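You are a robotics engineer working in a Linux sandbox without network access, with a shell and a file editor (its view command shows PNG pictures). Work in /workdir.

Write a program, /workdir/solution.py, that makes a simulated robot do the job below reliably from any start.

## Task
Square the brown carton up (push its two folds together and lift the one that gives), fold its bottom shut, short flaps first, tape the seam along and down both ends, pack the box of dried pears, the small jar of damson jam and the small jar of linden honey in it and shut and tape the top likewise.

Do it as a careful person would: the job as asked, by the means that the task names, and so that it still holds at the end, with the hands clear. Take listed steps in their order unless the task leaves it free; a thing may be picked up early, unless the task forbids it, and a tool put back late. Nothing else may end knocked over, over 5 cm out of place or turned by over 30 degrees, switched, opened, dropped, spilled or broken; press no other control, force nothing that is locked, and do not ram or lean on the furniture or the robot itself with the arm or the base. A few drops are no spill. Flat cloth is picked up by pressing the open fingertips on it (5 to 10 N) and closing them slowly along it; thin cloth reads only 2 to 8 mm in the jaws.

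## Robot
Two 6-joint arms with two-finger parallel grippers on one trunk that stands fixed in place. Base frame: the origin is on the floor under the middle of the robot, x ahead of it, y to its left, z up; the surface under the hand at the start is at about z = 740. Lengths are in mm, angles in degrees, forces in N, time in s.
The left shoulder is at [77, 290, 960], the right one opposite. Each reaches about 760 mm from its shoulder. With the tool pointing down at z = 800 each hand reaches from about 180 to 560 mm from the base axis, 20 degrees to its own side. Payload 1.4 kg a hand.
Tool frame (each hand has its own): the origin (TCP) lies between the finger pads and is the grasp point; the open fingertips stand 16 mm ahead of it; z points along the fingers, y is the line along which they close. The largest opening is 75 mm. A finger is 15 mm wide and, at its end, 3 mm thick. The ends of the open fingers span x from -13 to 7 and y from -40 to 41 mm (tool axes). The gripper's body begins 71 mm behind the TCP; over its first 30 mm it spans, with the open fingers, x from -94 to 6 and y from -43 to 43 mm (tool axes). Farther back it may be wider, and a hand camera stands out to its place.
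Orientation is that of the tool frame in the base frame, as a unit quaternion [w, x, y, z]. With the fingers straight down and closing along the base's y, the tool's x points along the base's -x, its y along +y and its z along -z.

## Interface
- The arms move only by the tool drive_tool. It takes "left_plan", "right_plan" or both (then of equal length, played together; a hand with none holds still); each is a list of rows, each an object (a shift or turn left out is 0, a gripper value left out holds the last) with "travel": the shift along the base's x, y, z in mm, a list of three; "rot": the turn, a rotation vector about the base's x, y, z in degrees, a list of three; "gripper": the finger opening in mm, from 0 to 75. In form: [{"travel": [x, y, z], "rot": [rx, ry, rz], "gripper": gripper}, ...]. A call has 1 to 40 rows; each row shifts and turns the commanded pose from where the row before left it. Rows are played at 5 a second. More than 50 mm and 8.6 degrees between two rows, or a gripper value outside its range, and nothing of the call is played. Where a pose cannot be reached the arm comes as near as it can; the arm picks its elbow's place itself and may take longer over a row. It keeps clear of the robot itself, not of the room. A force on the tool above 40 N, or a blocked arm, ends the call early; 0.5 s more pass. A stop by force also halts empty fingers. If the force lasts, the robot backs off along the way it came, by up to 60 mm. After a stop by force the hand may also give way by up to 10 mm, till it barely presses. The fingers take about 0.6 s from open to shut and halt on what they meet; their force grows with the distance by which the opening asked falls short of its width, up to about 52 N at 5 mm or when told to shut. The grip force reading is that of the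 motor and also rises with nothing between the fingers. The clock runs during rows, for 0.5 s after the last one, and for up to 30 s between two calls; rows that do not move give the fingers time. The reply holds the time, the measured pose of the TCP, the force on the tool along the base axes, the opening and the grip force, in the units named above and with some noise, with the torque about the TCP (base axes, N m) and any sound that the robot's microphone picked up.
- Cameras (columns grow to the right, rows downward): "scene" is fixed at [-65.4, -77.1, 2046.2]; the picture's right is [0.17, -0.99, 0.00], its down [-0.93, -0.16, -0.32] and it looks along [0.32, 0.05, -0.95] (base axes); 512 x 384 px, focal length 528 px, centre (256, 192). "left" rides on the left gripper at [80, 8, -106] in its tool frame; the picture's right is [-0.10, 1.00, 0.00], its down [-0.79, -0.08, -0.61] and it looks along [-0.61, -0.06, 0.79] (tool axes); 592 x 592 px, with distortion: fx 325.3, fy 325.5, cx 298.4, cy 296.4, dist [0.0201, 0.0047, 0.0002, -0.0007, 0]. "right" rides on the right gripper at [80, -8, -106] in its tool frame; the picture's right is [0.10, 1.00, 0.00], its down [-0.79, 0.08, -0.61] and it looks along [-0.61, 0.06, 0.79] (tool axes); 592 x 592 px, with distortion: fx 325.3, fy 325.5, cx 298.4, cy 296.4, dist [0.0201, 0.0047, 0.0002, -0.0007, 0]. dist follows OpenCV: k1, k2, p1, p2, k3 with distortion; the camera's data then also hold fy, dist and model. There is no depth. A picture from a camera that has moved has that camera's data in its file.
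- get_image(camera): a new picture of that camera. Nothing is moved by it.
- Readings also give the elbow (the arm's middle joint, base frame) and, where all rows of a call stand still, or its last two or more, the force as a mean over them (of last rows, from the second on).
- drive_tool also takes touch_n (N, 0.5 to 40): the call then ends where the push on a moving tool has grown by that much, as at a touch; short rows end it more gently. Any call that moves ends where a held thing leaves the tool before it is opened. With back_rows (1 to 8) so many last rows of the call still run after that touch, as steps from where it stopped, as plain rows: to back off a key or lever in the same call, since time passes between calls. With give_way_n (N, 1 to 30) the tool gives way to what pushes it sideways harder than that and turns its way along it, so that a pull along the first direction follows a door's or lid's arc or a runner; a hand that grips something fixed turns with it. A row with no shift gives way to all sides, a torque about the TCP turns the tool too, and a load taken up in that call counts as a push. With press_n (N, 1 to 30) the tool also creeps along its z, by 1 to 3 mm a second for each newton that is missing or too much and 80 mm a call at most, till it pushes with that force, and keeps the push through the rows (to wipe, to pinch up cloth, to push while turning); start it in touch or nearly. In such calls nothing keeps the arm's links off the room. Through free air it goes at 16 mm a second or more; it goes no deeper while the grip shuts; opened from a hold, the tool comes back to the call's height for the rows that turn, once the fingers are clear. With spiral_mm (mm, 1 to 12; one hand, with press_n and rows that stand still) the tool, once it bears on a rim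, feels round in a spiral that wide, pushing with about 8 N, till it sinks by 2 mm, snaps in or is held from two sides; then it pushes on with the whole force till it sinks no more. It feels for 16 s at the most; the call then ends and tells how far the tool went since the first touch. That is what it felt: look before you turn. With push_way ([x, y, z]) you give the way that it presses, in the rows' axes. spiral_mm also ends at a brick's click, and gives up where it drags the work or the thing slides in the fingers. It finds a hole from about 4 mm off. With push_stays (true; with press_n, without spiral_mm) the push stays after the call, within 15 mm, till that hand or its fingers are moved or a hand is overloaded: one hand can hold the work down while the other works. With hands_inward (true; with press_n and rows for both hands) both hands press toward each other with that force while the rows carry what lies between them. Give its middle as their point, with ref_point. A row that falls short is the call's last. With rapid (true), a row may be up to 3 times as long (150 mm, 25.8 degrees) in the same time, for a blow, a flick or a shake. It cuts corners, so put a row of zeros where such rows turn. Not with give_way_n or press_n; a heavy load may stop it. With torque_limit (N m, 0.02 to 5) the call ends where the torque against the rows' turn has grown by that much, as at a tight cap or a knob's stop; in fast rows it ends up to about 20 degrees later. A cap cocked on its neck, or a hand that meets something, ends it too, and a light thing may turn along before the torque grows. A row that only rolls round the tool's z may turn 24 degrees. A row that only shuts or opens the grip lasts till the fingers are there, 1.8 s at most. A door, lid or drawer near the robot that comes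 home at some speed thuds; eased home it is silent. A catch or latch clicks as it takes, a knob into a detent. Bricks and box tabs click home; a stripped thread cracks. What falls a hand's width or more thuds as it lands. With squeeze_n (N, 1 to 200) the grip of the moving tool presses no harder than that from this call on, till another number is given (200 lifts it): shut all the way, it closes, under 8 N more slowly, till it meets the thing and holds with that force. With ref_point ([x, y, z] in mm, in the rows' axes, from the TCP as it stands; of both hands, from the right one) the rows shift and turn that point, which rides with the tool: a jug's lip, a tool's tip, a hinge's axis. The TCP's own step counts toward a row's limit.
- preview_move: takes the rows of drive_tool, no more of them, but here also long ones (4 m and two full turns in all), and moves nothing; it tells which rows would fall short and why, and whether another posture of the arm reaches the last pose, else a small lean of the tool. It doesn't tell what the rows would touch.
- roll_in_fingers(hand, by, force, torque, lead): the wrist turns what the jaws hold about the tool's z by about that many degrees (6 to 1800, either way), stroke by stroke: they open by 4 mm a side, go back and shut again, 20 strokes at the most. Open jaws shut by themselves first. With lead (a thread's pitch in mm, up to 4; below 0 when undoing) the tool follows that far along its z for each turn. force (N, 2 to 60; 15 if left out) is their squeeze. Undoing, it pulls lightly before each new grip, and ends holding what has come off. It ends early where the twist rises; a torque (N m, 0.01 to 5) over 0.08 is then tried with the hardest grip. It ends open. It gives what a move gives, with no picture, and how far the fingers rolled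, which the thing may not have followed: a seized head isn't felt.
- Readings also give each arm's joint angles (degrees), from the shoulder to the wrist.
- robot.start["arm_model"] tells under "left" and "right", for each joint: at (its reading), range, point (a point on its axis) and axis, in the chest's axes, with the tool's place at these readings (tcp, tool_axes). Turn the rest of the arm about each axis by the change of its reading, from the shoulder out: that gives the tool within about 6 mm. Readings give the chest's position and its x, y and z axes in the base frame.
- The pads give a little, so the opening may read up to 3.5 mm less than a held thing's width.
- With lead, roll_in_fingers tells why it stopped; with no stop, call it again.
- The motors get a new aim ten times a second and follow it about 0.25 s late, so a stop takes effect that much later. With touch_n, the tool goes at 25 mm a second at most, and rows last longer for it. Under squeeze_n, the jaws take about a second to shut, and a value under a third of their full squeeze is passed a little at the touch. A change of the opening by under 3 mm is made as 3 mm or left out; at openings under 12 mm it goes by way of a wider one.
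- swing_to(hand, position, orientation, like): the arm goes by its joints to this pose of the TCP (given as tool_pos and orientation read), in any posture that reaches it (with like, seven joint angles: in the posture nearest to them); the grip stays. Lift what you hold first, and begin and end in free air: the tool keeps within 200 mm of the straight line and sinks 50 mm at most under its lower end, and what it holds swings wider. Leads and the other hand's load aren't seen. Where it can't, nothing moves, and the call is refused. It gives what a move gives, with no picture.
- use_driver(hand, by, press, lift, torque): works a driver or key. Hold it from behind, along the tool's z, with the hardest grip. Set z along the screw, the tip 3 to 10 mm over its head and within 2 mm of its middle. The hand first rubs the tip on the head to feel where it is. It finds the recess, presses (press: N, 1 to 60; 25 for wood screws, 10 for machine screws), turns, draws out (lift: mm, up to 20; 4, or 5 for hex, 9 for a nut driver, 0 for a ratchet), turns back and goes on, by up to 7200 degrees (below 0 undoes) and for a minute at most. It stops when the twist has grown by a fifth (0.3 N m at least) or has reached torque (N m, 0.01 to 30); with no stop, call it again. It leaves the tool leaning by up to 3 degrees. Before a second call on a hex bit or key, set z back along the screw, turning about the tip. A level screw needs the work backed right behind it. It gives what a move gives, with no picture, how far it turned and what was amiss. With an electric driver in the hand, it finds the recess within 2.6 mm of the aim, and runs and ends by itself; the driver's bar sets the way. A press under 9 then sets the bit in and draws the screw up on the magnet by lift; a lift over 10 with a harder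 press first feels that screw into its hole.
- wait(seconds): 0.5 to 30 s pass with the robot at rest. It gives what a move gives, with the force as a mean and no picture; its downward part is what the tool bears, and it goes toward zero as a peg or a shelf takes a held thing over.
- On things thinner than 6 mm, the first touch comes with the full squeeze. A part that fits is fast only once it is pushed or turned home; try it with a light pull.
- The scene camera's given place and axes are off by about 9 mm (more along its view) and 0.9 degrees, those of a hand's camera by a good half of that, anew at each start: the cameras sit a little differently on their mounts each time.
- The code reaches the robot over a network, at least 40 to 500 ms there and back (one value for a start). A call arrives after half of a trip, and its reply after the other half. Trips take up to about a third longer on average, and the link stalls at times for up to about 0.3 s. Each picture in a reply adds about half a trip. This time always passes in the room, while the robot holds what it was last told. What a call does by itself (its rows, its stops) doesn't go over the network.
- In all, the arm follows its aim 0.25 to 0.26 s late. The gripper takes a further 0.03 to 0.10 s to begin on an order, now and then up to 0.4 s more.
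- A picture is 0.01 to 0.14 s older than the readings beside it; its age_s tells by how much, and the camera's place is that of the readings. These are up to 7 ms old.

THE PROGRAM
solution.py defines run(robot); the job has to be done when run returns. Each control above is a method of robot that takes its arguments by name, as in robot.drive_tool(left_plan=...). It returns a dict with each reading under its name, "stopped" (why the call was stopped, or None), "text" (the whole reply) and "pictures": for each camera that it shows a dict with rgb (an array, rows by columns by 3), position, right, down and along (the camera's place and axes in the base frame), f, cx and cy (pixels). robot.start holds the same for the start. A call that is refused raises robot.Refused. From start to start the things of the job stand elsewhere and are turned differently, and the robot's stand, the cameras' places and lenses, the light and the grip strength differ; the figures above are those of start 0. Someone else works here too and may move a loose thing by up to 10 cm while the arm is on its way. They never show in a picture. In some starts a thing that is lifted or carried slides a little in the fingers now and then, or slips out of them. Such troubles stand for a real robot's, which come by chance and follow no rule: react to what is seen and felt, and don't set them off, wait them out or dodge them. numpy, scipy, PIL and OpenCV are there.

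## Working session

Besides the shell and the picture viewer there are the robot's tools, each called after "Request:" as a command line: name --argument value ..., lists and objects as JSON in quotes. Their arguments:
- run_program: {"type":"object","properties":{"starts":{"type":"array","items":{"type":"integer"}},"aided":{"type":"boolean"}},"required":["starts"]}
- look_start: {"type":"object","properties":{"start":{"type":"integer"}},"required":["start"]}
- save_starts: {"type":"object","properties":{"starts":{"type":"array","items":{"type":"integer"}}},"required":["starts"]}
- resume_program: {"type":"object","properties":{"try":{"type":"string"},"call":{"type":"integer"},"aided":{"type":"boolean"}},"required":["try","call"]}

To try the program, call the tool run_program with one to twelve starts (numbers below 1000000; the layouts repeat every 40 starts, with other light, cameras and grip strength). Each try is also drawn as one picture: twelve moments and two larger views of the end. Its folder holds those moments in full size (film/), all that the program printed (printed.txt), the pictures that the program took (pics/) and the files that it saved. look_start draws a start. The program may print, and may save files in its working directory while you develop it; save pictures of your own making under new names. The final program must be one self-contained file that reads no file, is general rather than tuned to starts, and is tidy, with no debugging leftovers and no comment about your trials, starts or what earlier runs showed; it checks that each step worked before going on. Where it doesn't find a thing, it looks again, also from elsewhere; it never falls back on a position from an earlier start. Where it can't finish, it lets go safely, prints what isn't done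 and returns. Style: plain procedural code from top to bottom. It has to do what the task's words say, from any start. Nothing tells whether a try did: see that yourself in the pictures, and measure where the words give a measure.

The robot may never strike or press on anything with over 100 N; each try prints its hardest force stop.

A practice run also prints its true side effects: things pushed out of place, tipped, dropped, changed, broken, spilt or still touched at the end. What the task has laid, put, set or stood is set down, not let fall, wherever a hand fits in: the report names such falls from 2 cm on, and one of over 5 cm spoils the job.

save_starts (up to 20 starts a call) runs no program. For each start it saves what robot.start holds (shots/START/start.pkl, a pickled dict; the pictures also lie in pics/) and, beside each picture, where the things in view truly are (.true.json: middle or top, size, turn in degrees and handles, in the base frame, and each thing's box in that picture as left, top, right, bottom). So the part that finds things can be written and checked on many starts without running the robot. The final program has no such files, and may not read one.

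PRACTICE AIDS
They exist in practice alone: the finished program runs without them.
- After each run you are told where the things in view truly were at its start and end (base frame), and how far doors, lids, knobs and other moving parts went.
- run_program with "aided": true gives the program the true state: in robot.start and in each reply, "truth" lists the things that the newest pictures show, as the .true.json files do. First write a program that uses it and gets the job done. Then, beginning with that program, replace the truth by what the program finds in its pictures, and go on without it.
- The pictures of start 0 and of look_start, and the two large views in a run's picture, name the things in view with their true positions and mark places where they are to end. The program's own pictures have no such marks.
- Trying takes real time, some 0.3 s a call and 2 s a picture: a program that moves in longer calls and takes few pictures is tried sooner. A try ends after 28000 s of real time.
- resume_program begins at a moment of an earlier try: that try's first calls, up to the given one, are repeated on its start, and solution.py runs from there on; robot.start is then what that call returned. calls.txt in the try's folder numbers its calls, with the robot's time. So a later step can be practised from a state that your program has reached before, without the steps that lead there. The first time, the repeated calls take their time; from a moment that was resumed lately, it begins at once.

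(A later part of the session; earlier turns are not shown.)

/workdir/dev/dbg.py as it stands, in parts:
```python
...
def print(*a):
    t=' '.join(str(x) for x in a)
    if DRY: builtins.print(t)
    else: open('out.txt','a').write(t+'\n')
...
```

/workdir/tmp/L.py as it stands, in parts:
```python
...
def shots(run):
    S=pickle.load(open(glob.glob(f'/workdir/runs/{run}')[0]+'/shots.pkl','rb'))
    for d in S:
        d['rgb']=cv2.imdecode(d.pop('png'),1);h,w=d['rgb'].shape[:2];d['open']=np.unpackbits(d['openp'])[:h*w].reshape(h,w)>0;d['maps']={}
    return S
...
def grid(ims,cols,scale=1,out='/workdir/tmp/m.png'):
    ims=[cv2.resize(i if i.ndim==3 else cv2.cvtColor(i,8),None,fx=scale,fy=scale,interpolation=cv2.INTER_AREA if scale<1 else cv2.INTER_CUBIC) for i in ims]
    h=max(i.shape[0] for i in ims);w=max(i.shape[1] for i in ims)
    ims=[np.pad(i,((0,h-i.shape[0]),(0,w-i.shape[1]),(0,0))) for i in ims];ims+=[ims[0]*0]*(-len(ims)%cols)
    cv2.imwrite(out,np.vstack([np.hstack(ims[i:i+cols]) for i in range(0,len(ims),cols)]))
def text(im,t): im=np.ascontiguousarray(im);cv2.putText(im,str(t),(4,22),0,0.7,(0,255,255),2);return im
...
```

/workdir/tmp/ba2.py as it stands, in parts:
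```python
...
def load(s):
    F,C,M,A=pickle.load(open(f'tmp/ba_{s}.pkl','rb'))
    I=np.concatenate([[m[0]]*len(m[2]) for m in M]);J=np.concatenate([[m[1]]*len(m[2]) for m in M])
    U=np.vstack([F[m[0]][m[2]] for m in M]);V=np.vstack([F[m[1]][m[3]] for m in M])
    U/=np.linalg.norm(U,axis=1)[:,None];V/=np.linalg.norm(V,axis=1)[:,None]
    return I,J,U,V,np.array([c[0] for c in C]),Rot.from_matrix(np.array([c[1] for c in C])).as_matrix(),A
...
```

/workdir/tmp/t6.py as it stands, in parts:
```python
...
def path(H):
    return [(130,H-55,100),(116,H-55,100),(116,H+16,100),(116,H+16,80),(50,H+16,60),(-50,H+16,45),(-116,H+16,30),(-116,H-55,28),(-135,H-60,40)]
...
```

```bash
cd /workdir && sed -n 1,260p dev/d.py
```

```text
# ---------------------------------------------------------------- looking round

SURVEY = [((300, 150, 985), (-15, 85, 0)), ((430, 190, 930), (0, 75, 25)), ((400, 150, 890), (-20, 40, 0)),
          ((450, 230, 960), (-45, 45, -90)), ((330, 200, 920), (-50, 55, -40)), ((440, 400, 970), (-55, 60, -20)),
          ((400, 300, 900), (-30, 35, 55)), ((330, 370, 990), (0, 83, 0))]
HEAVE = 4 * UP                                       # a light push, in N


def around(best, low, high, step=8):
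    """Values between two limits, those nearest to the best one first."""
    return sorted(np.r_[np.arange(best, low - 1, -step), np.arange(best + step, high + 1, step)], key=lambda v: abs(v - best))


def outward(hand, point):
    """The level way from a hand's shoulder to a point."""
    return vec(point[0] - 60, point[1] - 300 * SIDE[hand], 0)


def first_fit(hand, options, need=6):
    """The first of some lists of waypoints that the hand reaches with room to spare, else the best of them."""
    best = None
    for option in options:
        spare = margin(hand, *option)
        if spare > need:
            return option
        if best is None or spare > best[0]:
            best = (spare, option)
    if best is None or best[0] < -3:
        raise Trouble("the %s hand finds no way to its work" % hand)
    return best[1]


def raised(hand, w, height, grip=None):
    """The waypoint with the fingertips at a height at least, and leaned as far as the arm needs for that."""
    tip = w["p"] + w["R"] @ TIP
    across = np.cross(UP, outward(hand, tip))
    return first_fit(hand, ([at(vec(*tip[:2], max(height, tip[2])), turn(across, -lean) @ w["R"], grip)]
                            for lean in around(0, -25, 70, 5)))[0]


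def over_to(hand, w, height):
    """Waypoints that go up to a height, across, and down to w."""
    up = raised(hand, ARM[hand]["goal"], height)
    return [up] + swing(hand, raised(hand, w, height, w["grip"]), up) + [w]


def crowded(one, other):
    """Whether two hands at these waypoints are close together."""
    return cdist(*(HAND @ w["R"].T + w["p"] for w in (one, other))).min() < 50


def travel(robot, height=TABLE + 220, exact=True, **goals):
    """Bring one or both hands to their goals by way of a height; where they would meet, the left one makes way."""
    paths = {hand: over_to(hand, w, height) for hand, w in goals.items()}
    if len(paths) == 2 and any(crowded(*[path[:i][-1] for path in paths.values()]) for i in range(1, 16)):
        for hand, w in (("left", resting("left")), ("right", goals["right"]), ("left", goals["left"])):
            travel(robot, height, exact, **{hand: w})
        return
    for hand in goals:
        ARM[hand]["bias"] = np.zeros(6)
    go(robot, **paths, speed=220, spin=42, exact=exact)


def resting(hand):
    return at(vec(300, 340 * SIDE[hand], TABLE + 240), tool(5 * SIDE[hand], 70))


def rest(robot, *hands):
    travel(robot, exact=False, **{hand: resting(hand) for hand in hands})


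def viewing(hand, target, distance, slope, aside=0):
    """A waypoint from which the hand's camera looks down at a target; where the hand must roll, its fingers go outward."""
    heading, sight = bearing(outward(hand, target)) + aside, turn(Y, 24)
    return first_fit(hand, ([at(target, tool(heading, dip, -roll * SIDE[hand]) @ sight, 75, spot=vec(80, 0, -106) + far * sight[2])]
                            for dip in around(slope, 10, 85, 6) for roll in range(0, 106, 15)
                            for far in (distance, distance + 50, distance - 50)))[0]


def look(robot, target, distance, slope, hands=None, aside=0, height=TABLE + 220):
    """Pictures of a target from the given hands, or else from those on its side while the other one rests."""
    goals = {} if hands else {hand: resting(hand) for hand in ARM}
    hands = hands or [hand for hand, s in SIDE.items() if target[1] * s > -170]
    for hand in hands:
        goals[hand] = viewing(hand, target + 40 * (len(hands) - 1) * SIDE[hand] * Y, distance, slope, aside)
    if len(hands) == 2 and crowded(*goals.values()):
        hands, goals["left"] = ["right"], resting("left")
    travel(robot, height, False, **goals)
    pause(robot, 0.7)
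    return [take(robot, hand) for hand in hands]


def look_round(robot, swerve=0):
    """Pictures of the whole table from many postures of both arms."""
    views = []
    rest(robot, *ARM)
    for point, (heading, dip, roll) in SURVEY:
        go(robot, **{hand: swing(hand, at(vec(1, s, 1) * point, tool(heading * s + swerve, dip, roll * s), 0))
                     for hand, s in SIDE.items()}, speed=240, spin=42)
        pause(robot, 0.7)
        views += [take(robot, hand) for hand in ARM]
    return views


def footprint(name, pose):
    """Discs (x, y, radius) that cover a thing on the table."""
    discs = {"gun": [(-130, -18, 28), (-80, -18, 28), (-30, -20, 35), (38, 8, 56), (120, -35, 45)],
             BOX: [(-30, 0, 30), (0, 0, 27), (30, 0, 30)]}.get(name, [(0, 0, 27)])
    return np.array([(*spot_of(pose, (x, y, 0))[:2], radius) for x, y, radius in discs])


def room_round(discs, but=None):
    """The least gap between some discs and the loose things that are known to be on the table."""
    others = np.vstack([footprint(name, ROOM[name]) for name in (*GOODS, "gun") if name != but and ROOM.get(name) is not None]
                       + [(0, 0, 0)])
    return (np.linalg.norm(discs[:, None, :2] - others[:, :2], axis=2) - discs[:, None, 2] - others[:, 2]).min()


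def hand_room(w, but=None):
    """The least gap between the low parts of a hand at a waypoint and the loose things."""
    points = np.vstack(placed(gripper_solids(w["grip"] or 0) + [BOOM, MOTOR, (MOTOR[::2] + MOTOR[1::2]) / 2], w["p"], w["R"]))
    low = points[points[:, 2] < TABLE + 82]
    return room_round(low * vec(1, 1, 0) + 4 * UP, but) if len(low) else np.inf


def touch_table(robot, views):
    """Put both hands' fingertips lightly on bare spots of the table; gives the joint angles there."""
    bare = cv2.erode(np.uint8(plan_view(views, "table", TABLE) > 0), np.ones((13, 13), np.uint8)) > 0
    goals, touches = {}, {}
    for hand, s in SIDE.items():
        spots = sorted(table_grid(TABLE)[::4, ::4][bare[::4, ::4]], key=lambda p: length(p - vec(400, 200 * s, TABLE)))
        options = ([at(p, tool(bearing(outward(hand, p)), 90), 0)] for p in spots if p[1] * s > 60 and inside_table(p, 25))
        goals[hand] = first_fit(hand, (option for option in options if hand_room(option[0]) > 20))[0]
    travel(robot, TABLE + 130, **{hand: moved(w, 20 * UP, 0) for hand, w in goals.items()})
    for depth in (0, 5, 10, 15, 20):
        if len(touches) < 2:
            go(robot, **{hand: moved(w, -depth * UP, push=-HEAVE) for hand, w in goals.items() if hand not in touches}, speed=30)
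            pause(robot, 0.5)
            touches.update({hand: arm["q"] - arm["zero"] for hand, arm in ARM.items() if where(hand)[2] > TABLE - depth - 1})
    go(robot, **{hand: moved(w, 20 * UP) for hand, w in goals.items()})
    rest(robot, *ARM)
    return list(touches.items())


def find_all(views, points):
    find_edges(views, points)
    ROOM["gun"], ROOM["flat"] = find_gun(views), find_flat(views)
    if ROOM["gun"] is None or ROOM["flat"] is None:
        return False
    ROOM.update({name: find_good(views, name) for name in GOODS})
    return all(ROOM[name] is not None for name in GOODS)


def recalibrate(robot, views, pairs, touches=()):
    points = calibrate(views, pairs, touches)
    if points is None:
        set_errors(np.zeros(30))
    pause(robot, 0.5)
    for hand, arm in ARM.items():
        arm["goal"] = at(where(hand), arm["R"])
    for view in views:
        view["place"], view["axes"] = camera_pose(view)
    return points is not None and find_all(views, points)


def survey(robot):
    """Learn the arms' errors, and find the table, the carton, the things to be packed and the tape gun."""
    views = []
    for swerve in (0, -15, 15):
        views = views[-16:] + look_round(robot, swerve)
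        balance(views)
        pairs = matches(views)
        if recalibrate(robot, views, pairs) and recalibrate(robot, views, pairs, touch_table(robot, views)):
            ROOM["home"] = ROOM["gun"]
            ROOM["work"] = min(max(415, ROOM["near"] + 85), ROOM["back"] - 142)
            return
    raise Trouble("the carton, the tape gun or a thing to be packed was not found")


# ---------------------------------------------------------------- picking and putting

def find(views, name, allowed=None):
    return find_gun(views) if name == "gun" else find_good(views, name, allowed)


def seek(robot, name):
    """Look for a thing that is not where it was, first round that place and then all over the table."""
    seen = find(look(robot, spot_of(ROOM[name]), 380, 55, ("right" if name == "gun" else "left",)), name)
    for target in (vec(400, 200, TABLE), vec(550, 50, TABLE), vec(330, -50, TABLE), vec(450, -350, TABLE)):
        if seen is None:
            seen = find(look(robot, target, 420, 43), name)
    if seen is None:
        raise Trouble("the %s was not found again" % name)
    ROOM[name] = seen


def backed(w, distance, grip=None):
    return moved(w, -distance * w["R"] @ UP, grip)


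def grasp_at(pose, point, R, pad, opening=75):
    """A grasp that puts the tool's point `pad` on a point of a thing; the waypoint's spot is the thing's foot."""
    return at(spot_of(pose), R, opening, spot=pad + R.T @ (spot_of(pose) - spot_of(pose, point)))


def carried(grasp, pose, goal, lift=0, grip=None):
    """The waypoint that puts a thing, taken at a pose with this grasp, at another pose."""
    return at(spot_of(goal, lift * UP), turn(UP, goal[2] - pose[2]) @ grasp["R"], grip, spot=grasp["spot"])


def choose_grasp(hand, name, grasps, spare=0):
    """The first grasp that the hand can reach clear of other things, or None."""
    for w in grasps:
        if min(margin(hand, w, backed(w, 60), moved(w, 25 * UP)) - 2, hand_room(w, name), hand_room(backed(w, 60, w["grip"]), name)) > 3 + spare:
            return w
    return None


def pick(robot, name, grasps):
    """Take hold of a thing after a last look at it; gives the grasp, or None if none is within reach."""
    hand, width, weight, squeeze = ("right", 21, 3.8, 200) if name == "gun" else ("left", 44, 1.3, 25 if GOODS[name][1] is LID else 12)
    for _ in range(7):
        planned = choose_grasp(hand, name, grasps(ROOM[name]))
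        if planned is None:
            return None
        travel(robot, ROOM["clear"], **{hand: backed(planned, 60, 75)})
        seen = find([take(robot, hand)], name, near(ROOM[name], 130))
        if seen is None:
            seek(robot, name)
            continue
        ROOM[name] = seen
        w = min(grasps(seen), key=lambda w: length(turn_between(w["R"], planned["R"])) + length(w["p"] - planned["p"]))
        if length(w["p"] - planned["p"]) > 12 or length(turn_between(w["R"], planned["R"])) > 8:
            continue
        go(robot, **{hand: backed(w, 30, w["grip"])}, speed=80, exact=True)
        go(robot, **{hand: w}, speed=50, exact=True)
        if abs(grip(robot, hand, 0, squeeze) - width) < 5:
            ARM[hand].update(load=(weight, w["spot"]), taken=w)
            dbg_pick(name)
            return w
        grip(robot, hand, 75)
        go(robot, **{hand: backed(w, 60)}, speed=80)
    raise Trouble("the %s could not be taken hold of" % name)


def let_go(robot, hand, opening):
    w = ARM[hand]["goal"]
    ARM[hand]["load"] = (0, TIP)
    go(robot, **{hand: moved(w)})
    grip(robot, hand, opening)
    go(robot, **{hand: backed(w, 50)}, speed=70)


def loose_grasps(name, pose):
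    """Ways to take one of the goods with the left hand, the steepest first."""
    ahead = bearing(outward("left", pose))
    if GOODS[name][1] is LID:
        return [grasp_at(pose, 66 * UP, tool(ahead + aside, dip), vec(-1, 0, 5))
```

```bash
cd /workdir && cat dev/dbg.py dev/x.py lg.py; ls runs/080_start44 runs/080_start44/film; grep -n -E "gun|Trouble" runs/080_start44/out.txt | cut -c1-260 | tail -20
```

```text
import os,time,pickle,sys,traceback,builtins
np.set_printoptions(precision=1,suppress=True,linewidth=170)
TR={};DRY=False;SHOTS=[]
class Spy:
    def __init__(s,robot):
        s.r=robot;s.start=robot.start;s.Refused=robot.Refused;s.n=0;s.t=0;s.log=[];s.k=0
        s.upd(robot.start)
    def upd(s,r):
        if 'truth' in r:
            for t in TR.values(): t['old']=True
            for t in r['truth']: TR[t['name'].replace('brown carton ','')]=dict(t)
    def __getattr__(s,name):
        def f(**kw):
            r=getattr(s.r,name)(**kw);s.n+=1;s.upd(r)
            if 'time_s' in r:
                s.t=r['time_s']
                extra=[l for l in r['text'].split('\n') if not l.startswith(('left_','right_','chest','time_s','truth','stops so far')) and 'joints allow' not in l]
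                if extra and not DRY: print('   !',s.n,' | '.join(extra)[:260])
            s.log.append((s.n,name,{k:v for k,v in r.items() if k!='pictures'},{h:dict(ARM[h]) for h in ARM}))
            return r
        return f
def tr():
    o=[]
    for n,t in TR.items():
        if t.get('old'): continue
        if n=='brown carton': o.insert(0,'C%s y%d t%s'%([int(x) for x in t['centre']],t['yaw'],t.get('tilt')))
        elif 'now' in t: o+=[''.join(w[0] for w in n.replace('back','K').split()[:2])+'%d'%t['now']]*(abs(t['now'])>2.5 and n not in('back wall','right wall') and not('bottom' in n and TR.get('brown carton',{'centre':[0,0,999]})['centre'][2]<800 and t['now']>88))
    return ' '.join(sorted([x for x in o if x[2:]!='0'],key=lambda s:(s[0]!='C',s[1],s[0])))
_take=take
def take(robot,camera):
    v=_take(robot,camera)
    if not DRY:
        d={k:x for k,x in v.items() if not(isinstance(x,np.ndarray) and x.size>100) and k!='maps'}
        d.update(png=cv2.imencode('.png',v['rgb'])[1],openp=np.packbits(v['open']),n=robot.n,truth={k:dict(t) for k,t in TR.items()},arm={h:dict(ARM[h]) for h in ARM},by=[f.name for f in traceback.extract_stack()][-6:-1])
        SHOTS.append(d)
    return v
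def snap(robot,label,cams=('scene',)):
    for c in cams:
        g=take(robot,c);robot.k+=1
        cv2.imwrite('s%02d_%s_%s.png'%(robot.k,label,c[0]),g['rgb'][:,:,::-1])
    print(robot.n,label,tr())
def st(h):
    a=ARM[h];g=a['goal'];f=lambda v:','.join('%d'%round(x) for x in v);return '%s e%s F%s g%.0f'%(h[0].upper(),f(where(h,g['spot'])-g['p']-g['R']@g['spot']),f(a['force']),a['gap'])
KEEP=['ARM','TR','ROOM']
def mark(robot,name,**kw):
    pause(robot,0.5);kw['t']=robot.t
    pickle.dump(({k:globals()[k] for k in KEEP if k in globals()},kw,robot.n),open('mark_%s.pkl'%name,'wb'));print('MARK',name,'call',robot.n,'t=%d'%robot.t,tr())
def restore(robot,path):
    g,kw,robot.n=pickle.load(open('/workdir/runs/'+path,'rb'))
    for k in g: globals()[k].update(g[k])
    if not DRY and 'time_s' in robot.start: note(robot.start)
    return kw
def print(*a):
    t=' '.join(str(x) for x in a)
    if DRY: builtins.print(t)
    else: open('out.txt','a').write(t+'\n')
_run=globals().get('run')
def run(robot):
    robot=Spy(robot);ROBOT[:]=[robot]
    if 'time_s' in robot.start:
        note(robot.start)
        for h in ARM: start_afresh(h)
    try: main(robot)
    except Exception: print(' '.join('%s line %d'%(f.name,f.lineno) for f in traceback.extract_tb(sys.exc_info()[2])),repr(sys.exc_info()[1]))
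    print('END call',robot.n,'t=%d'%robot.t,'cpu=%d'%time.process_time())
    pickle.dump(robot.log,open('log.pkl','wb'));pickle.dump(SHOTS,open('shots.pkl','wb'))
def standing(sign=1):
    t=TR['brown carton'];W=turn(UP,t['yaw']);c=vec(*t['centre'])+sign*72*W[:,1];c[2]=0;return [c,W]
def resumed(robot):
    """find the mark that fits a resumed start"""
    import glob
    if DRY:
        f=sorted(glob.glob('/workdir/runs/*/mark_%s.pkl'%os.environ.get('M','*')),key=os.path.getmtime)[-1];kw=restore(robot,f[14:]);kw['name']=f.split('mark_')[1][:-4]
        globals().update(find_standing=lambda v,g,f,u:(g,90,f),find_gun=lambda v:ROOM['gun'],find_good=lambda v,n,a=None:ROOM[n],settle=lambda *a:None,check_gun=lambda r:None,grip=lambda r,h,o,s=200:o or(21 if s==200 else 44));return kw
    if robot.start.get('time_s',1)==0: return None
    for f in sorted(glob.glob('/workdir/runs/*/mark_*.pkl'),key=os.path.getmtime)[::-1]:
        g,kw,n=pickle.load(open(f,'rb'))
        if 'ROOM' in g and all(length(g['ARM'][h]['read'][0]-robot.start[h+'_tool_pos'])<0.45 for h in ARM) and abs(kw.get('t',robot.start['time_s'])-robot.start['time_s'])<0.45:
            kw=restore(robot,f[14:]);kw['name']=f.split('mark_')[1][:-4];print('resumed',f[14:]);return kw
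    raise Exception('no mark')
def dbg(*a): print(ROBOT[0].n,*a,st('left'),st('right'),tr())
ROBOT=[]
def tpose():
    t=TR['brown carton'];up=t['tilt']>45 and t['centre'][2]<830
    ws=[vec(*TR[n]['centre']) for n in('brown carton','back wall')];c=(ws[0]+ws[1])/2
    return vec(c[0],c[1],wrap(bearing(ws[1]-ws[0]),180)-90)
def true_standing(T):
    a,b=vec(*T['brown carton']['centre']),vec(*T['back wall']['centre']);c=(a+b)/2;up=c[2]<830;k='top' if up else 'bottom'
    yaw=wrap(T['brown carton']['yaw']+70,180)-70;W=turn(UP,yaw)
    fl=[0]*4
    for n in('front','right','back','left'):
        t=T.get(f'{n} {k} flap')
        if t:
            s,m,_=W.T@(vec(*t['centre'])-c);i=(2 if m>0 else 0) if n in('front','back') else (1 if s>0 else 3);fl[i]=t['now']
    return vec(c[0],c[1],yaw),(bearing(b-a)-yaw)%180,vec(*fl),up
def gunerr(pose=None,hinge=0):
    if not TR: return ''
    t=TR['red tape gun'];a=ARM['right']
    if pose is not None:
        p=true_standing(TR)[0];W=turn(UP,p[2]);c,h=(W.T@(vec(*x)-spot_of(p,hinge*UP)) for x in(t['centre'],t['handles'][0]));d=c-h
        return 'read %s true %s'%((turn(UP,-pose[2])@(where('right',ROOM['held'][0]+ROOM['held'][1]@ROLLER)-spot_of(pose,hinge*UP))).round(),(c+turn(Y,11-bearing(d[::2]))@vec(141.5,d[1]*1.52,-50.5)).round() if not t.get('old') else '-')
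    if t.get('old'): return '-'
    c,h=(a['R'].T@(vec(*p)-a['p']) for p in(t['centre'],t['handles'][0]));return (c+(c-h)*141.5/93)[::2]
LAST=99
def dbg_fit(kind,x,share):
    if DRY: return
    t=''
    if TR and kind=='standing':
        p,c,f,up=true_standing(TR);e=x[:3]-p;e[2]=wrap(e[2],180);t='err %s'%e
    print(ROBOT[0].n,kind,x[:4].round().astype(int),'%.2f'%share,t,tr() if kind=='lying' or share<0.9 else '')
def truth_of(name): return next((t for n,t in TR.items() if n.endswith(name)),None)
def dbg_pick(name):
    t=truth_of(name)
    if t: print(ROBOT[0].n,'pick',name[-5:],ROOM[name].round(),'err',ROOM[name][:2]-t['centre'][:2])
def dbg_inside(name,seen):
    t=truth_of(name)
    if t: p=true_standing(TR)[0];print(ROBOT[0].n,'inside',name[-5:],seen,turn(UP,-p[2])@(t['centre']-spot_of(p)),t.get('tilt'))
FL=[]
def dbg_flip():
    if TR:
        a,b=(vec(*TR[n]['centre']) for n in('brown carton','back wall'));FL.append('%d/%d'%(bearing(((b-a)[0],(b-a)[2])),(a+b)[2]/2-TABLE))
    if len(FL)==len(SOMERSAULT)-2: dbg('flip',*FL);FL.clear()
def dbg_trouble():
    dbg(' '.join('%s line %d'%(f.name,f.lineno) for f in traceback.extract_tb(sys.exc_info()[2])[1:5]))
def main(robot):
    k=resumed(robot);first=int(k['name'][1:])+1 if k and k['name'][0]=='m' else 0
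    if k and not first: ROOM['carton']=k['pose'];first={'q':2,'u4':3,'w':4,'y':5}[k['name']]
    if DRY: FP=[vec(412,-105,-90),vec(420,-120,-128),vec(535,-315,-128)];globals().update(find_flat=lambda v:FP.pop() if FP[1:] else FP[0],find_standing=lambda v,g,f,u:g,find_lying=lambda v,g,c:(g,88),lies_inside=lambda r,p,n:look(r,spot_of(p,60*UP),340,82,("left",)),tape_seen=lambda v,p,h:np.full(8,abs(p[2]+60)<15),flap_angles=lambda *a:(52,52))
    for i in range(first,min(LAST+1,len(STEPS))):
        if not carry_out(robot,*STEPS[i]): print('FAILED',STEPS[i][0]);return
        if i==0: print({k:round(ROOM[k]) for k in('near','left','right','back','work')},ROOM['gun'])
        mark(robot,'m%d'%i)
    print('ALL DONE')
# lg.py run first last [hands]: compact log
import sys;sys.path.insert(0,'/workdir/tmp')
from L import *
L=pickle.load(open(sorted(glob.glob(f'/workdir/runs/{sys.argv[1]}*'))[0]+'/log.pkl','rb'))
for n,name,r,A in L:
    if int(sys.argv[2])<=n<=int(sys.argv[3]):
        o=[str(n)]
        if 'time_s' in r:
            o.append('t%d'%r['time_s']);ARM.update(A);note(r)
            for h in ARM:
                if len(sys.argv)>4 and h[0] not in sys.argv[4]: continue
                a=ARM[h];g=a['goal'];f=lambda v:'('+','.join('%d'%round(x) for x in v)+')'
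                o.append('%s %s e%s F%s g%d'%(h[0].upper(),f(where(h,g['spot'])),f(where(h,g['spot'])-g['p']-g['R']@g['spot']),f(a['force']),a['gap']))
        else: o.append('pic')
        for t in r.get('truth',[]):
            if t['name']=='brown carton': o.append('C%s %d t%s'%([int(x) for x in t['centre']],t['yaw'],t.get('tilt')))
        print(*o)
runs/080_start44:
calls.txt
film
film.png
log.pkl
mark_m0.pkl
mark_m1.pkl
mark_m2.pkl
mark_m3.pkl
out.txt
pics
printed.txt
shots.pkl
solution.py

runs/080_start44/film:
00_0s.png
01_22s.png
02_65s.png
03_91s.png
04_133s.png
05_169s.png
06_240s.png
07_309s.png
08_438s.png
09_546s.png
10_712s.png
11_751s.png
30:336 gun [192.7  34.   -2.6]  L e4,-2,1 F-2,0,-1 g75 R e-4,3,0 F-1,2,3 g22 
32:Trouble in taping one half of the bottom: a move was stopped (stopped in row 13 (right hand): the held thing left the tool; the commanded pose is now the measured one).
33:338 tape line 1553 raise_gun line 1457 go line 288 play line 248 L e4,-2,2 F-1,1,0 g75 R e0,0,0 F1,0,0 g0 
35:Trouble in taping one half of the bottom: the tape gun is out of reach.
36:354 tape line 1553 raise_gun line 1453 L e0,9,-3 F-3,0,-2 g75 R e1,0,-1 F4,-2,0 g75 
37:Trouble in taping one half of the bottom: the tape gun could not be brought to its place.
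38:362 tape line 1551 move_gun line 1447 L e-1,2,1 F3,-1,2 g75 R e-5,-2,1 F0,-2,1 g75 
```

```bash
cd /workdir; for s in 44 2 3 6 45 56 62 10; do echo == $s; grep -E " gun \[|Trouble| aim |held thing|slid|thud" runs/080_start$s/out.txt | cut -c1-200 | sed -e 's/ L e.*R e/ R e/' | head -30; done
```

```text
== 44
   ! 249 stopped in row 21 (left hand): the held thing left the tool; the commanded pose is now the measured one
336 gun [192.7  34.   -2.6]  R e-4,3,0 F-1,2,3 g22 
   ! 338 heard: thud | stopped in row 13 (right hand): the held thing left the tool; the commanded pose is now the measured one
Trouble in taping one half of the bottom: a move was stopped (stopped in row 13 (right hand): the held thing left the tool; the commanded pose is now the measured one).
Trouble in taping one half of the bottom: the tape gun is out of reach.
Trouble in taping one half of the bottom: the tape gun could not be brought to its place.
== 2
273 gun [193.   28.7  -2.6]  R e0,1,-1 F-1,0,0 g22 
276 gun [192.5  28.1  -2.6]  R e-3,0,-1 F2,-2,-3 g22 
283 aim [0. 2. 4.] R e-2,-1,0 F-5,0,-5 g22 
294 gun [192.8  26.5  -0.7]  R e-1,0,-1 F0,1,-2 g22 
Trouble in taping one half of the bottom: the tape did not stick all along.
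336 gun [192.   28.8  -2.6]  R e0,0,-1 F-1,1,4 g22 
339 gun [190.6  31.7  -2.6]  R e-5,2,-6 F2,-2,-4 g22 
346 aim [-0.  4.  2.] R e-3,0,-6 F-4,-1,-6 g22 
359 gun [189.1  29.5   1.4]  R e3,0,0 F2,0,-2 g22 
Trouble in taping one half of the bottom: the tape did not stick all along.
398 gun [192.9  31.3  -2.6]  R e1,0,0 F0,0,4 g22 
   ! 400 heard: thud | stopped in row 15 (right hand): the held thing left the tool; the commanded pose is now the measured one
Trouble in taping one half of the bottom: a move was stopped (stopped in row 15 (right hand): the held thing left the tool; the commanded pose is now the measured one).
== 3
   ! 200 stopped in row 20 (left hand): the held thing left the tool; the commanded pose is now the measured one
284 gun [191.7  23.6  -2.6]  R e-8,7,-6 F-2,2,3 g22 
287 gun [190.6  21.5  -2.6]  R e-8,4,-5 F4,-1,-3 g22 
293 aim [ 0. -5.  1.] R e-8,5,-6 F-6,0,-6 g22 
306 gun [192.2  24.3  -8. ]  R e-9,2,0 F0,1,-2 g22 
383 gun [192.5  22.9  -2.6]  R e-7,5,-5 F-1,1,3 g22 
   ! 385 heard: thud | stopped in row 21 (right hand): the held thing left the tool; the commanded pose is now the measured one
Trouble in taping the other half of the bottom: a move was stopped (stopped in row 21 (right hand): the held thing left the tool; the commanded pose is now the measured one).
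Trouble in taping the other half of the bottom: the tape gun is out of reach.
Trouble in taping the other half of the bottom: the tape gun could not be brought to its place.
== 6
254 gun [192.1  33.5  -2.6]  R e1,0,0 F1,-1,4 g22 
257 gun [193.   26.7  -2.6]  R e-4,1,1 F3,-2,-3 g22 
262 aim [-0.  8.  5.] R e-2,2,0 F-5,0,-5 g22 
275 gun [192.4  27.4   5.3]  R e2,-2,1 F0,1,-2 g22 
339 gun [192.7  32.1  -2.6]  R e1,-1,0 F-1,-1,6 g22 
   ! 341 stopped in row 24 (right hand): the held thing left the tool; the commanded pose is now the measured one
Trouble in taping the other half of the bottom: a move was stopped (stopped in row 24 (right hand): the held thing left the tool; the commanded pose is now the measured one).
Trouble in taping the other half of the bottom: the tape gun is out of reach.
Trouble in taping the other half of the bottom: the tape gun could not be brought to its place.
== 45
275 gun [194.6  28.9  -2.6]  R e0,0,1 F-1,2,4 g22 
Trouble in taping one half of the bottom: the tape gun slipped from the fingers.
308 gun [194.4  23.8  -2.6]  R e1,1,-1 F1,0,3 g22 
311 gun [191.8  23.2  -2.6]  R e-2,1,-4 F4,-2,-4 g22 
317 aim [0. 2. 1.] R e2,1,-4 F-6,0,-5 g22 
330 gun [191.4  27.7  -0.6]  R e5,-1,7 F0,0,-3 g22 
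401 gun [191.   31.8  -2.6]  R e2,0,-1 F-3,1,2 g22 
404 gun [194.6  28.9  -2.6]  R e-1,2,-4 F3,-2,-3 g22 
409 aim [-0. 21. -1.] R e4,0,-3 F-4,-1,-6 g22 
411 aim [0. 0. 1.] R e6,1,0 F-3,0,-5 g22 
424 gun [194.4  26.4  18.5]  R e4,1,5 F4,-1,-2 g22 
Trouble in taping the other half of the bottom: the tape did not stick all along.
463 gun [195.2  24.4  -2.6]  R e1,0,0 F-1,1,4 g22 
466 gun [192.9  22.1  -2.6]  R e-5,2,-3 F3,-2,-4 g22 
472 aim [0. 2. 2.] R e-2,1,-1 F-4,0,-6 g22 
484 gun [192.   28.3  -0.7]  R e0,0,-1 F0,2,-2 g22 
Trouble in taping the other half of the bottom: the tape did not stick all along.
524 gun [192.2  31.5  -2.6]  R e1,1,2 F-1,-1,5 g22 
   ! 525 heard: thud | stopped in row 11 (right hand): the held thing left the tool; the commanded pose is now the measured one
Trouble in taping the other half of the bottom: a move was stopped (stopped in row 11 (right hand): the held thing left the tool; the commanded pose is now the measured one).
== 56
296 gun [192.1  32.1  -2.6]  R e1,-1,0 F-1,-2,5 g22 
299 gun [190.9  30.7  -2.6]  R e-2,2,-3 F3,-3,-3 g22 
307 aim [-0. -1.  6.] R e-2,0,-2 F-5,0,-7 g22 
319 gun [191.   33.6  -3.8]  R e1,-4,-3 F0,0,-2 g22 
391 gun [191.8  33.2  -2.6]  R e-1,2,-2 F2,-1,0 g22 
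394 gun [191.1  30.7  -2.6]  R e-3,-1,-1 F3,-2,-3 g22 
400 aim [ 0. -1.  7.] R e-2,-2,-3 F-4,-1,-6 g22 
413 gun [198.3  32.4  -3.9]  R e0,-4,-2 F0,0,-2 g22 
Trouble in packing the jar of linden honey: the left hand cannot reach [579. 239. 893.].
   ! 562 stopped in row 5 (left hand): the held thing left the tool; the commanded pose is now the measured one
756 gun [192.3  31.   -2.6]  R e1,1,0 F-1,-2,5 g22 
759 gun [191.6  29.6  -2.6]  R e-5,4,0 F2,-2,-2 g22 
764 aim [0. 1. 8.] R e-8,5,-5 F-4,1,-4 g22 
777 gun [190.2  33.   -1.9]  R e5,-4,3 F2,1,-7 g22 
Trouble in taping the other half of the top: the carton was not found again.
Trouble in taping the other half of the top: the carton could not be turned.
976 gun [194.4  33.   -2.6]  R e-1,0,-1 F-3,0,1 g22 
979 gun [194.6  30.4  -2.6]  R e-3,3,0 F3,-2,-3 g22 
987 aim [-0. -2.  7.] R e-1,4,-4 F-4,0,-5 g22 
1000 gun [193.4  34.   -4.8]  R e5,-7,5 F0,0,-8 g22 
== 62
   ! 204 stopped in row 20 (left hand): the held thing left the tool; the commanded pose is now the measured one
288 gun [191.8  28.6  -2.6]  R e-7,5,-6 F-3,1,2 g22 
291 gun [190.8  27.4  -2.6]  R e-10,5,-4 F3,-2,-4 g22 
298 aim [ 0. -3.  1.] R e-9,5,-6 F-4,0,-5 g22 
311 gun [191.6  28.1  -5.7]  R e-5,-1,0 F0,1,-2 g22 
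385 gun [191.5  27.5  -2.6]  R e-7,6,-6 F-3,2,1 g22 
388 gun [189.6  27.4  -2.6]  R e-11,3,-3 F3,-2,-2 g22 
395 aim [-0. -3.  4.] R e-10,3,-9 F-4,0,-6 g22 
408 gun [191.2  28.1  -6. ]  R e-9,3,0 F2,0,-4 g22 
718 gun [192.   23.   -2.6]  R e-5,4,-8 F-2,2,0 g22 
721 gun [189.7  25.2  -2.6]  R e-7,1,-6 F4,-3,-3 g22 
729 aim [ 0. -6.  3.] R e-7,-1,-10 F-5,-1,-4 g22 
742 gun [191.9  26.7  -9. ]  R e-6,-1,-1 F1,1,-6 g22 
Trouble in taping the other half of the top: the carton could not be turned.
885 gun [194.3  27.7  -2.6]  R e3,-2,1 F0,0,4 g22 
888 gun [191.   32.5  -2.6]  R e-3,1,-3 F3,-2,-3 g22 
896 aim [-0.  5.  4.] R e-3,-3,-4 F-4,0,-4 g22 
908 gun [191.2  32.7   2.3]  R e2,-1,3 F1,2,-6 g22 
== 10
260 gun [194.7  21.3  -2.6]  R e2,0,-1 F0,1,3 g22 
263 gun [193.   23.8  -2.6]  R e-4,2,0 F2,-2,-3 g22 
268 aim [-0. -1.  4.] R e-2,2,-1 F-5,0,-6 g22 
279 gun [191.2  27.   -3.9]  R e-1,0,-2 F-1,1,-2 g22 
343 gun [194.   24.2  -2.6]  R e2,0,-1 F0,-1,4 g22 
346 gun [192.7  24.3  -2.6]  R e-6,4,0 F3,-2,-3 g22 
353 aim [-0.  1.  4.] R e-6,3,1 F-3,0,-5 g22 
365 gun [191.   27.   -1.9]  R e1,-3,0 F0,0,-2 g22 
654 gun [195.5  25.2  -2.6]  R e2,-2,1 F0,0,3 g22 
657 gun [194.3  25.   -2.6]  R e-4,3,-2 F3,-2,-4 g22 
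662 aim [0. 0. 4.] R e-2,1,0 F-4,0,-5 g22 
672 gun [195.1  25.2  -2.8]  R e-1,-1,-1 F1,1,-6 g22 
Trouble in taping the other half of the top: the carton could not be turned.
Trouble in taping the other half of the top: the carton could not be turned.
Trouble in taping the other half of the top: the carton could not be turned.
```

```bash
cd /workdir && cat > tmp/t60.py <<'E'
import sys;sys.path.insert(0,'/workdir/tmp')
from L import *
for d in sorted(glob.glob('/workdir/runs/0[78][90]_*')):
    if not d.split('/')[-1][:3] in('079','080'): continue
    L=pickle.load(open(d+'/log.pkl','rb'))
    ff=[(r['right_finger_force'],r['right_opening']) for n,name,r,A in L if 'time_s' in r and A['right']['load'][0]>0 and r['right_opening']>15 and r['right_opening']<30]
    ff=np.array(ff)
    drops=[n for n,name,r,A in L if 'time_s' in r and 'right hand): the held thing' in r['text'] and A['right']['load'][0]>0]
    print(d.split('/')[-1],np.median(ff,0) if len(ff) else None,len(ff),drops)
E
python3 tmp/t60.py
```

```text
079_start0 [52.  21.8] 104 []
079_start11 [58.  21.8] 107 []
079_start16 None 0 []
079_start22 None 0 []
079_start25 [52.9 22. ] 103 []
079_start36 [56.9 21.8] 111 []
079_start5 [57.  21.8] 81 []
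079_start8 [59.  21.9] 112 []
080_start10 [57.  21.8] 71 []
080_start12 [56.9 21.8] 70 []
080_start2 [51.  21.8] 55 [400]
080_start3 [50.  21.8] 28 [385]
080_start44 [59.7 21.8] 7 [338]
080_start45 [57.  21.7] 87 [525]
080_start56 [53.9 21.6] 109 []
080_start6 [55.  21.8] 29 [341]
080_start62 [54.  21.8] 107 []
080_start7 [54.  21.8] 53 []
080_start81 [53.1 21.8] 30 []
080_start9 [58.9 21.8] 51 []
```

```bash
cd /workdir && for s in 44 45 6; do echo == $s; cat runs/080_start$s/printed.txt | cut -c1-600 | head; done; sed -n 335,340p runs/080_start44/calls.txt | cut -c1-300; python3 lg.py 080_start45 274 282 r;  python3 - <<'E'
import pickle
for s,ns in ((44,(337,338)),(45,(276,277,525)),(6,(340,341))):
    L=pickle.load(open(f'/workdir/runs/080_start{s}/log.pkl','rb'))
    for n,name,r,A in L:
        if n in ns: print(s,n,r['time_s'],r['right_tool_pos'],r['right_opening'],r['right_finger_force'],r['right_wrist_force'],r['right_wrist_torque'],r['right_joint angles'])
E
```

```text
== 44
== 45
== 6
335 687.1 s drive_tool
336 687.3 s get_image
337 690.5 s drive_tool
338 694.5 s drive_tool
339 695.7 s wait
340 698.8 s drive_tool
274 t660 R (422,-454,741) e(0,0,1) F(-1,2,4) g21
275 pic
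276 t664 R (425,-456,891) e(4,-2,1) F(2,0,-5) g21
277 t671 R (437,-244,919) e(-5,4,-2) F(4,-2,-3) g21
278 pic
279 t673 R (437,-244,920) e(-4,4,-1) F(4,-2,-4) g21
280 t677 R (437,-244,920) e(-5,4,-1) F(3,-1,-4) g21
281 t678 R (437,-244,920) e(-5,4,-1) F(3,-1,-4) g21
282 t681 R (395,-355,1173) e(-11,11,50) F(1,0,-3) g21
44 337 690.5 [423.1, -487.4, 916.7] 21.8 60.0 [0.3, 1.1, -4.5] [-0.3, 0.08, 0.01] [-35.7, 31.5, 0.0, 79.9, 69.6, 84.4, 90.3]
44 338 694.5 [513.6, -416.8, 1009.3] 0.0 45.8 [0.7, -0.3, -0.1] [0.03, -0.01, -0.02] [-30.4, 18.2, 0.0, 95.6, 26.0, 52.7, 54.1]
45 276 664.7 [413.3, -498.8, 912.3] 21.7 56.9 [1.7, 0.5, -5.3] [-0.3, 0.07, 0.0] [-35.7, 32.1, 0.0, 78.7, 70.5, 89.8, 87.0]
45 277 671.4 [503.7, -285.9, 1094.5] 21.7 56.9 [4.3, -1.6, -3.0] [-0.09, 0.31, -0.04] [-17.5, 1.9, 0.0, 118.5, -25.3, 30.4, 7.5]
45 525 1262.6 [422.0, -487.6, 926.6] 0.0 43.0 [-1.2, 0.3, -1.9] [-0.07, 0.0, -0.02] [-34.8, 31.1, 0.0, 77.6, 71.9, 87.1, 88.9]
6 340 707.9 [410.0, -498.5, 917.7] 21.8 54.5 [0.3, 0.6, -5.6] [-0.32, 0.07, -0.02] [-36.4, 28.4, 0.0, 83.4, 66.3, 88.6, 85.0]
6 341 714.0 [479.4, -344.0, 1103.1] 0.0 39.1 [0.1, -0.3, 0.9] [0.01, 0.02, -0.02] [-25.2, -5.7, 0.0, 121.5, -17.0, 38.2, 17.4]
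```

```bash
cd /workdir && cat tmp/L.py; cat fm.sh; cat mk.sh; cat tmp/ed.py; cat tmp/W.py
```

```text
# load dev modules for offline work:  from L import *
import os,glob,pickle,json,sys,time
for _f in 'abcdefgh':
    if os.path.exists(f'/workdir/dev/{_f}.py'): exec(compile(open(f'/workdir/dev/{_f}.py').read(),f'/workdir/dev/{_f}.py','exec'))
np.set_printoptions(precision=1,suppress=True,linewidth=170)
def shots(run):
    S=pickle.load(open(glob.glob(f'/workdir/runs/{run}')[0]+'/shots.pkl','rb'))
    for d in S:
        d['rgb']=cv2.imdecode(d.pop('png'),1);h,w=d['rgb'].shape[:2];d['open']=np.unpackbits(d['openp'])[:h*w].reshape(h,w)>0;d['maps']={}
    return S
def draw(view,solids,col=(0,255,0),im=None):
    im=view['rgb'][:,:,::-1].copy() if im is None else im
    for s in solids:
        p,d=pixels(view,s)
        if d.min()>10: cv2.polylines(im,[cv2.convexHull(np.int32(p*16))],True,col,1,cv2.LINE_AA,4)
    return im
def grid(ims,cols,scale=1,out='/workdir/tmp/m.png'):
    ims=[cv2.resize(i if i.ndim==3 else cv2.cvtColor(i,8),None,fx=scale,fy=scale,interpolation=cv2.INTER_AREA if scale<1 else cv2.INTER_CUBIC) for i in ims]
    h=max(i.shape[0] for i in ims);w=max(i.shape[1] for i in ims)
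    ims=[np.pad(i,((0,h-i.shape[0]),(0,w-i.shape[1]),(0,0))) for i in ims];ims+=[ims[0]*0]*(-len(ims)%cols)
    cv2.imwrite(out,np.vstack([np.hstack(ims[i:i+cols]) for i in range(0,len(ims),cols)]))
def text(im,t): im=np.ascontiguousarray(im);cv2.putText(im,str(t),(4,22),0,0.7,(0,255,255),2);return im
def surveyed(run):
    S=shots(run);ARM.update(S[min(13,len(S)-1)]['arm']);V=S[:12]
    for v in V: v['place'],v['axes']=camera_pose(v)
    return V,S[11]['truth']
def layout(s):
    T={}
    for c in('scene','left','right'):
        for t in json.load(open(f'/workdir/shots/{s}/pics/000_{c}.true.json'))['things']: T[t['name'].replace('brown carton ','')]=t
    return T
def surveyed(run,k=16):
    S=shots(run);ARM.update(S[min(k,len(S)-1)]['arm']);V=S[:16]
    L=pickle.load(open(glob.glob(f'/workdir/runs/{run}')[0]+'/log.pkl','rb'));ARM.update(L[-1][3])
    for v in V: v['place'],v['axes']=camera_pose(v)
    balance(V);return V,S
def room(run):
    f=sorted(glob.glob(f'/workdir/runs/{run}/mark_*'),key=os.path.getmtime)[-1];g,kw,n=pickle.load(open(f,'rb'));ROOM.update(g['ROOM']);ARM.update(g['ARM']);return kw
def true_standing(T):
    a,b=vec(*T['brown carton']['centre']),vec(*T['back wall']['centre']);c=(a+b)/2;up=c[2]<830;k='top' if up else 'bottom'
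    yaw=wrap(T['brown carton']['yaw']+70,180)-70;W=turn(UP,yaw)
    fl=[0]*4
    for n in('front','right','back','left'):
        t=T.get(f'{n} {k} flap')
        if t:
            s,m,_=W.T@(vec(*t['centre'])-c);i=(2 if m>0 else 0) if n in('front','back') else (1 if s>0 else 3);fl[i]=t['now']
    return vec(c[0],c[1],yaw),(bearing(b-a)-yaw)%180,vec(*fl),up
# film montage: fm.sh run first last [cols] [scale] [x0 y0 x1 y1]
cd /workdir/tmp; python3 - "$@" <<'P'
from L import *
a=sys.argv[1:];F=sorted(glob.glob(sorted(glob.glob(f'../runs/{a[0]}*'))[0]+'/film/*'))[int(a[1]):int(a[2])+1]
x0,y0,x1,y1=map(int,a[5:9]) if len(a)>5 else (0,0,9999,9999)
grid([text(cv2.imread(f)[y0:y1,x0:x1],f.split('_')[-1][:-4]) for f in F],int(a[3]) if len(a)>3 else 4,float(a[4]) if len(a)>4 else 0.6)
P
cd /workdir; cat $(ls dev/[a-h].py) dev/dbg.py "$@" > solution.py; [ -n "$NODRY" ] && python3 -m py_compile solution.py || python3 dev/dry.py
import sys
def sub(f,*pairs):
    p='/workdir/dev/'+f+'.py';s=open(p).read()
    for a,b in zip(pairs[::2],pairs[1::2]):
        if s.count(a)!=1: print('!!',f,s.count(a),'x',a[:70]);continue
        s=s.replace(a,b)
    open(p,'w').write(s)
def put(f,*defs):
    """replace (or append) top level functions"""
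    import re
    p='/workdir/dev/'+f+'.py';s=open(p).read()
    for d in defs:
        d=d.strip('\n')+'\n';name=re.match(r'def (\w+)',d).group(1)
        m=re.search(r'^def %s\(.*?(?=^\n\n\S|\Z)'%name,s,re.S|re.M)
        s=s[:m.start()]+d+s[m.end():] if m else s.rstrip('\n')+'\n\n\n'+d
    open(p,'w').write(s)
def cut(f,*names):
    import re
    p='/workdir/dev/'+f+'.py';s=open(p).read()
    for name in names:
        s,n=re.subn(r'^def %s\(.*?(^\n\n(?=\S)|\Z)'%name,'',s,1,re.S|re.M)
        if not n: print('!! no',name)
    open(p,'w').write(s)
# offline sweep: run steps against an ideal robot, record margins per go() call
from L import *
import L,traceback
from scipy.spatial import cKDTree
REC=[];ALL=[0];GUNNED=[0]
def hull(o): return np.unique(np.vstack([(s[:,None]+s).reshape(-1,3)/2 for s in gripper_solids(o)+[BOOM]]+[MOTOR]),axis=0)
HG,HC=hull(22),hull(0)
GP=np.vstack([block(range(-153,-22,26),(-29,-7),(14,44)),drum(55,4,54)+vec(38,7.5,0),drum(12,2,56)[::3]+vec(141,-50,0),block(range(-20,141,20),(-45,-20),(0,))])
class Ideal:
    def __getattr__(s,n): return lambda **k: None
def armpts(h,w):
    P=links(h,joints(h,w))[0];return np.vstack([np.linspace(P[i],P[i+1],8) for i in (1,2,3,4)])
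def mygo(robot,left=None,right=None,**k):
    paths={h:[w] if isinstance(w,dict) else list(w) for h,w in(('left',left),('right',right)) if w}
    n=max(map(len,paths.values()));P={h:[ARM[h]['goal']]+paths.get(h,[]) for h in ARM};P={h:p+p[-1:]*(n+1-len(p)) for h,p in P.items()}
    m=np.full(7,999.)
    for i in range(n):
        for t in(0.33,0.67,1):
            w={h:between(P[h][i],P[h][i+1],t) for h in ARM};c={h:(HG if GUNNED[0] and h=='right' else HAND)@w[h]['R'].T+w[h]['p'] for h in ARM};a={h:armpts(h,w[h]) for h in ARM}
            d=lambda A,B:cKDTree(A).query(B)[0].min()
            al=np.vstack(list(c.values())+[L.EXTRA(w)]);al=al[(np.abs(al[:,1]+100)<350)&(al[:,2]<1040)]
            m=np.minimum(m,[margin('left',w['left']),margin('right',w['right']),d(c['left'],c['right']),min(d(a['left'],c['right'])-45,d(a['right'],c['left'])-45,d(a['left'],a['right'])-90),(ROOM['back']+0.65*(al[:,2]-TABLE)-al[:,0]).min() if len(al) else 999,min(np.hypot(a[h][:,0]+30,(np.abs(a[h][:,1])-40).clip(0)).min()-78 for h in ARM),d((GP@ROOM['held'][1].T+ROOM['held'][0])@w['right']['R'].T+w['right']['p'],HC@w['left']['R'].T+w['left']['p']) if GUNNED[0] else 999])
    for h in ARM: w=P[h][-1];ARM[h].update(goal=dict(w,grip=None),p=w['p'],R=w['R'],q=joints(h,w))
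    f=[x for x in traceback.extract_stack() if '/dev/' in x.filename and x.name not in('both','travel','look','rest','follow')];REC.append(('%s:%d'%(f[-1].name,f[-1].lineno) if f else '-',m));return 'rip snap'
L.EXTRA=lambda w:np.zeros((0,3));L.go=mygo;L.pause=L.dbg=lambda *a:None;L.grip=lambda r,h,o,s=0:o or 3;L.take=lambda r,c:None
def reset(work=405,back=700):
    ROOM.update(work=work,back=back,near=work-85,left=400,right=-800)
    for h in ARM: w=resting(h);ARM[h].update(goal=w,p=w['p'],R=w['R'],gap=75,q=joints(h,w))
def sweep(fn,cases,lim=(4,4,25,25,10,15,15)):
    R={}
    for c in cases:
        REC.clear()
        try: fn(*c)
        except Trouble as e: print(c,e) if str(e) not in R.setdefault(0,[]) else 0;R[0].append(str(e))
        for k,m in REC: R.setdefault(k,[]).append((m,c))
    R.pop(0,0)
    for k,v in R.items():
        M=np.array([m for m,c in v]);bad=['%s%s'%(n,v[M[:,i].argmin()][1]) for i,n in enumerate(('L','R','hh','arm','leaf','mast','gun')) if M[:,i].min()<lim[i]]
        (bad or ALL[0]) and print(k,M.min(0).round().astype(int),*bad)
```

```bash
cd /workdir && cat > tmp/t61.py <<'E'
from L import *
S=shots('080_start45')
ims=[text(v['rgb'][:,:,::-1].copy(),v['n']) for v in S if v['n'] in(275,278,311,424)]
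grid(ims,4,0.6)
E
cd tmp && python3 t61.py; cd ..; grep -n "def find_held_gun" -A32 dev/c.py; grep -n "def find_gun" -A26 dev/c.py
```

```text
253:def find_held_gun(view, gun):
254-    """The foot and the axes of the gun in the right hand's axes, from a guess of them; None if it is not there."""
255-    arm = ARM["right"]
256-
257-    def held(x):
258-        return vec(x[0], x[1], 0) + turn(UP, x[2]) @ gun[0], turn(UP, x[2]) @ gun[1]
259-
260-    x, share = fit([view], "red", lambda x: placed(placed(GUN, *held(x)), arm["p"], arm["R"]), np.zeros(3), (4, 1, 1))
261-    return held(x) if share > 0.8 else None
262-
263-
264-def tape_seen(views, pose, hinge):
265-    """For each of eight stretches of the seam on top, whether a view shows it more orange than the card beside it."""
266-    points = on_table([block(range(-88, 89, 25), (-45, -12, 12, 45), (hinge + BOARD,))], pose)[0].reshape(8, 4, 3)
267-    samples = [sample(view, hues(view)[..., :2].sum(2), points) for view in views]
268-    return np.any([(warmth @ (-0.5, 0.5, 0.5, -0.5) > 0.27) & shown.all(1) for warmth, shown in samples], axis=0)
269-
270-
271-def find_roller(before, after, point, axes):
272-    """How far beside and above a point the gun's roller has come into a view along the seam; None if it has not."""
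273-    offsets = block((0,), range(-70, 71), range(-50, 51)).reshape(141, 101, 3) @ axes.T
274-    change, shown = sample(after, np.abs(hues(after) - hues(before))[..., :2].sum(2), point + offsets)
275-    stamp = np.full((71, 45), -0.5, np.float32)
276-    stamp[10:-10, 10:] = 1
277-    score = cv2.filter2D(np.float32(shown * (2 * ramp(change, 0.12, 0.3) - 1)), -1, stamp / stamp.clip(0).sum())[30:-30, 25:-25]
278-    return offsets[30:-30, 25:-25].reshape(-1, 3)[score.argmax()] if score.max() > 0.4 else None
177:def find_gun(views):
178-    """The pose of the lying gun: where its colour is best matched, else where it was last seen if it is seen there."""
179-    for guess in (search(views, "red", GUN, range(0, 360, 6), lambda grid: inside_table(grid, 40)), ROOM.get("gun")):
180-        if guess is not None:
181-            pose, share = fit(views, "red", lambda x: on_table(GUN, x), guess, (5, 5, 3))
182-            if share > 0.6:
183-                return vec(pose[0], pose[1], wrap(pose[2]))
184-    return None
185-
186-
187-def find_good(views, name, allowed=None):
188-    """The pose of one of the things to be packed, anywhere on the table unless `allowed` says where."""
189-    colour, solids = GOODS[name]
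190-
191-    def anywhere(grid):
192-        on_gun = near(spot_of(ROOM["gun"], 30 * X), 80)(grid) | near(spot_of(ROOM["gun"], -90 * X), 80)(grid)
193-        return inside_table(grid, 0) & ~on_gun & (allowed(grid) if allowed else True)
194-
195-    turns = range(0, 180, 10) if solids is PEARS else (0,)
196-    guess = search(views, colour, solids, turns, anywhere)
197-    pose, share = fit(views, colour, lambda x: on_table(solids, x), guess, (5, 5, 5 if solids is PEARS else 0))
198-    return pose if share > 0.42 else None
199-
200-
201-def find_edges(views, points):
202-    """Note the table's near and side edges, and how far ahead the foot of what stands at its back begins."""
203-    bare, grid = plan_view(views, "table", TABLE) > 0, table_grid(TABLE)
```

View /workdir/tmp/m.png

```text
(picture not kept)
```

```bash
cd /workdir; cat > tmp/t61.py <<'E'
from L import *
ims=[]
for s in (44,2,3,6,45):
    F=sorted(glob.glob(f'../runs/080_start{s}/film/*'))
    ims.append(text(cv2.imread(F[-1]),s))
print(ims[0].shape)
grid(ims,3,0.75)
E
cd tmp && python3 t61.py
```

```text
(400, 640, 3)
```

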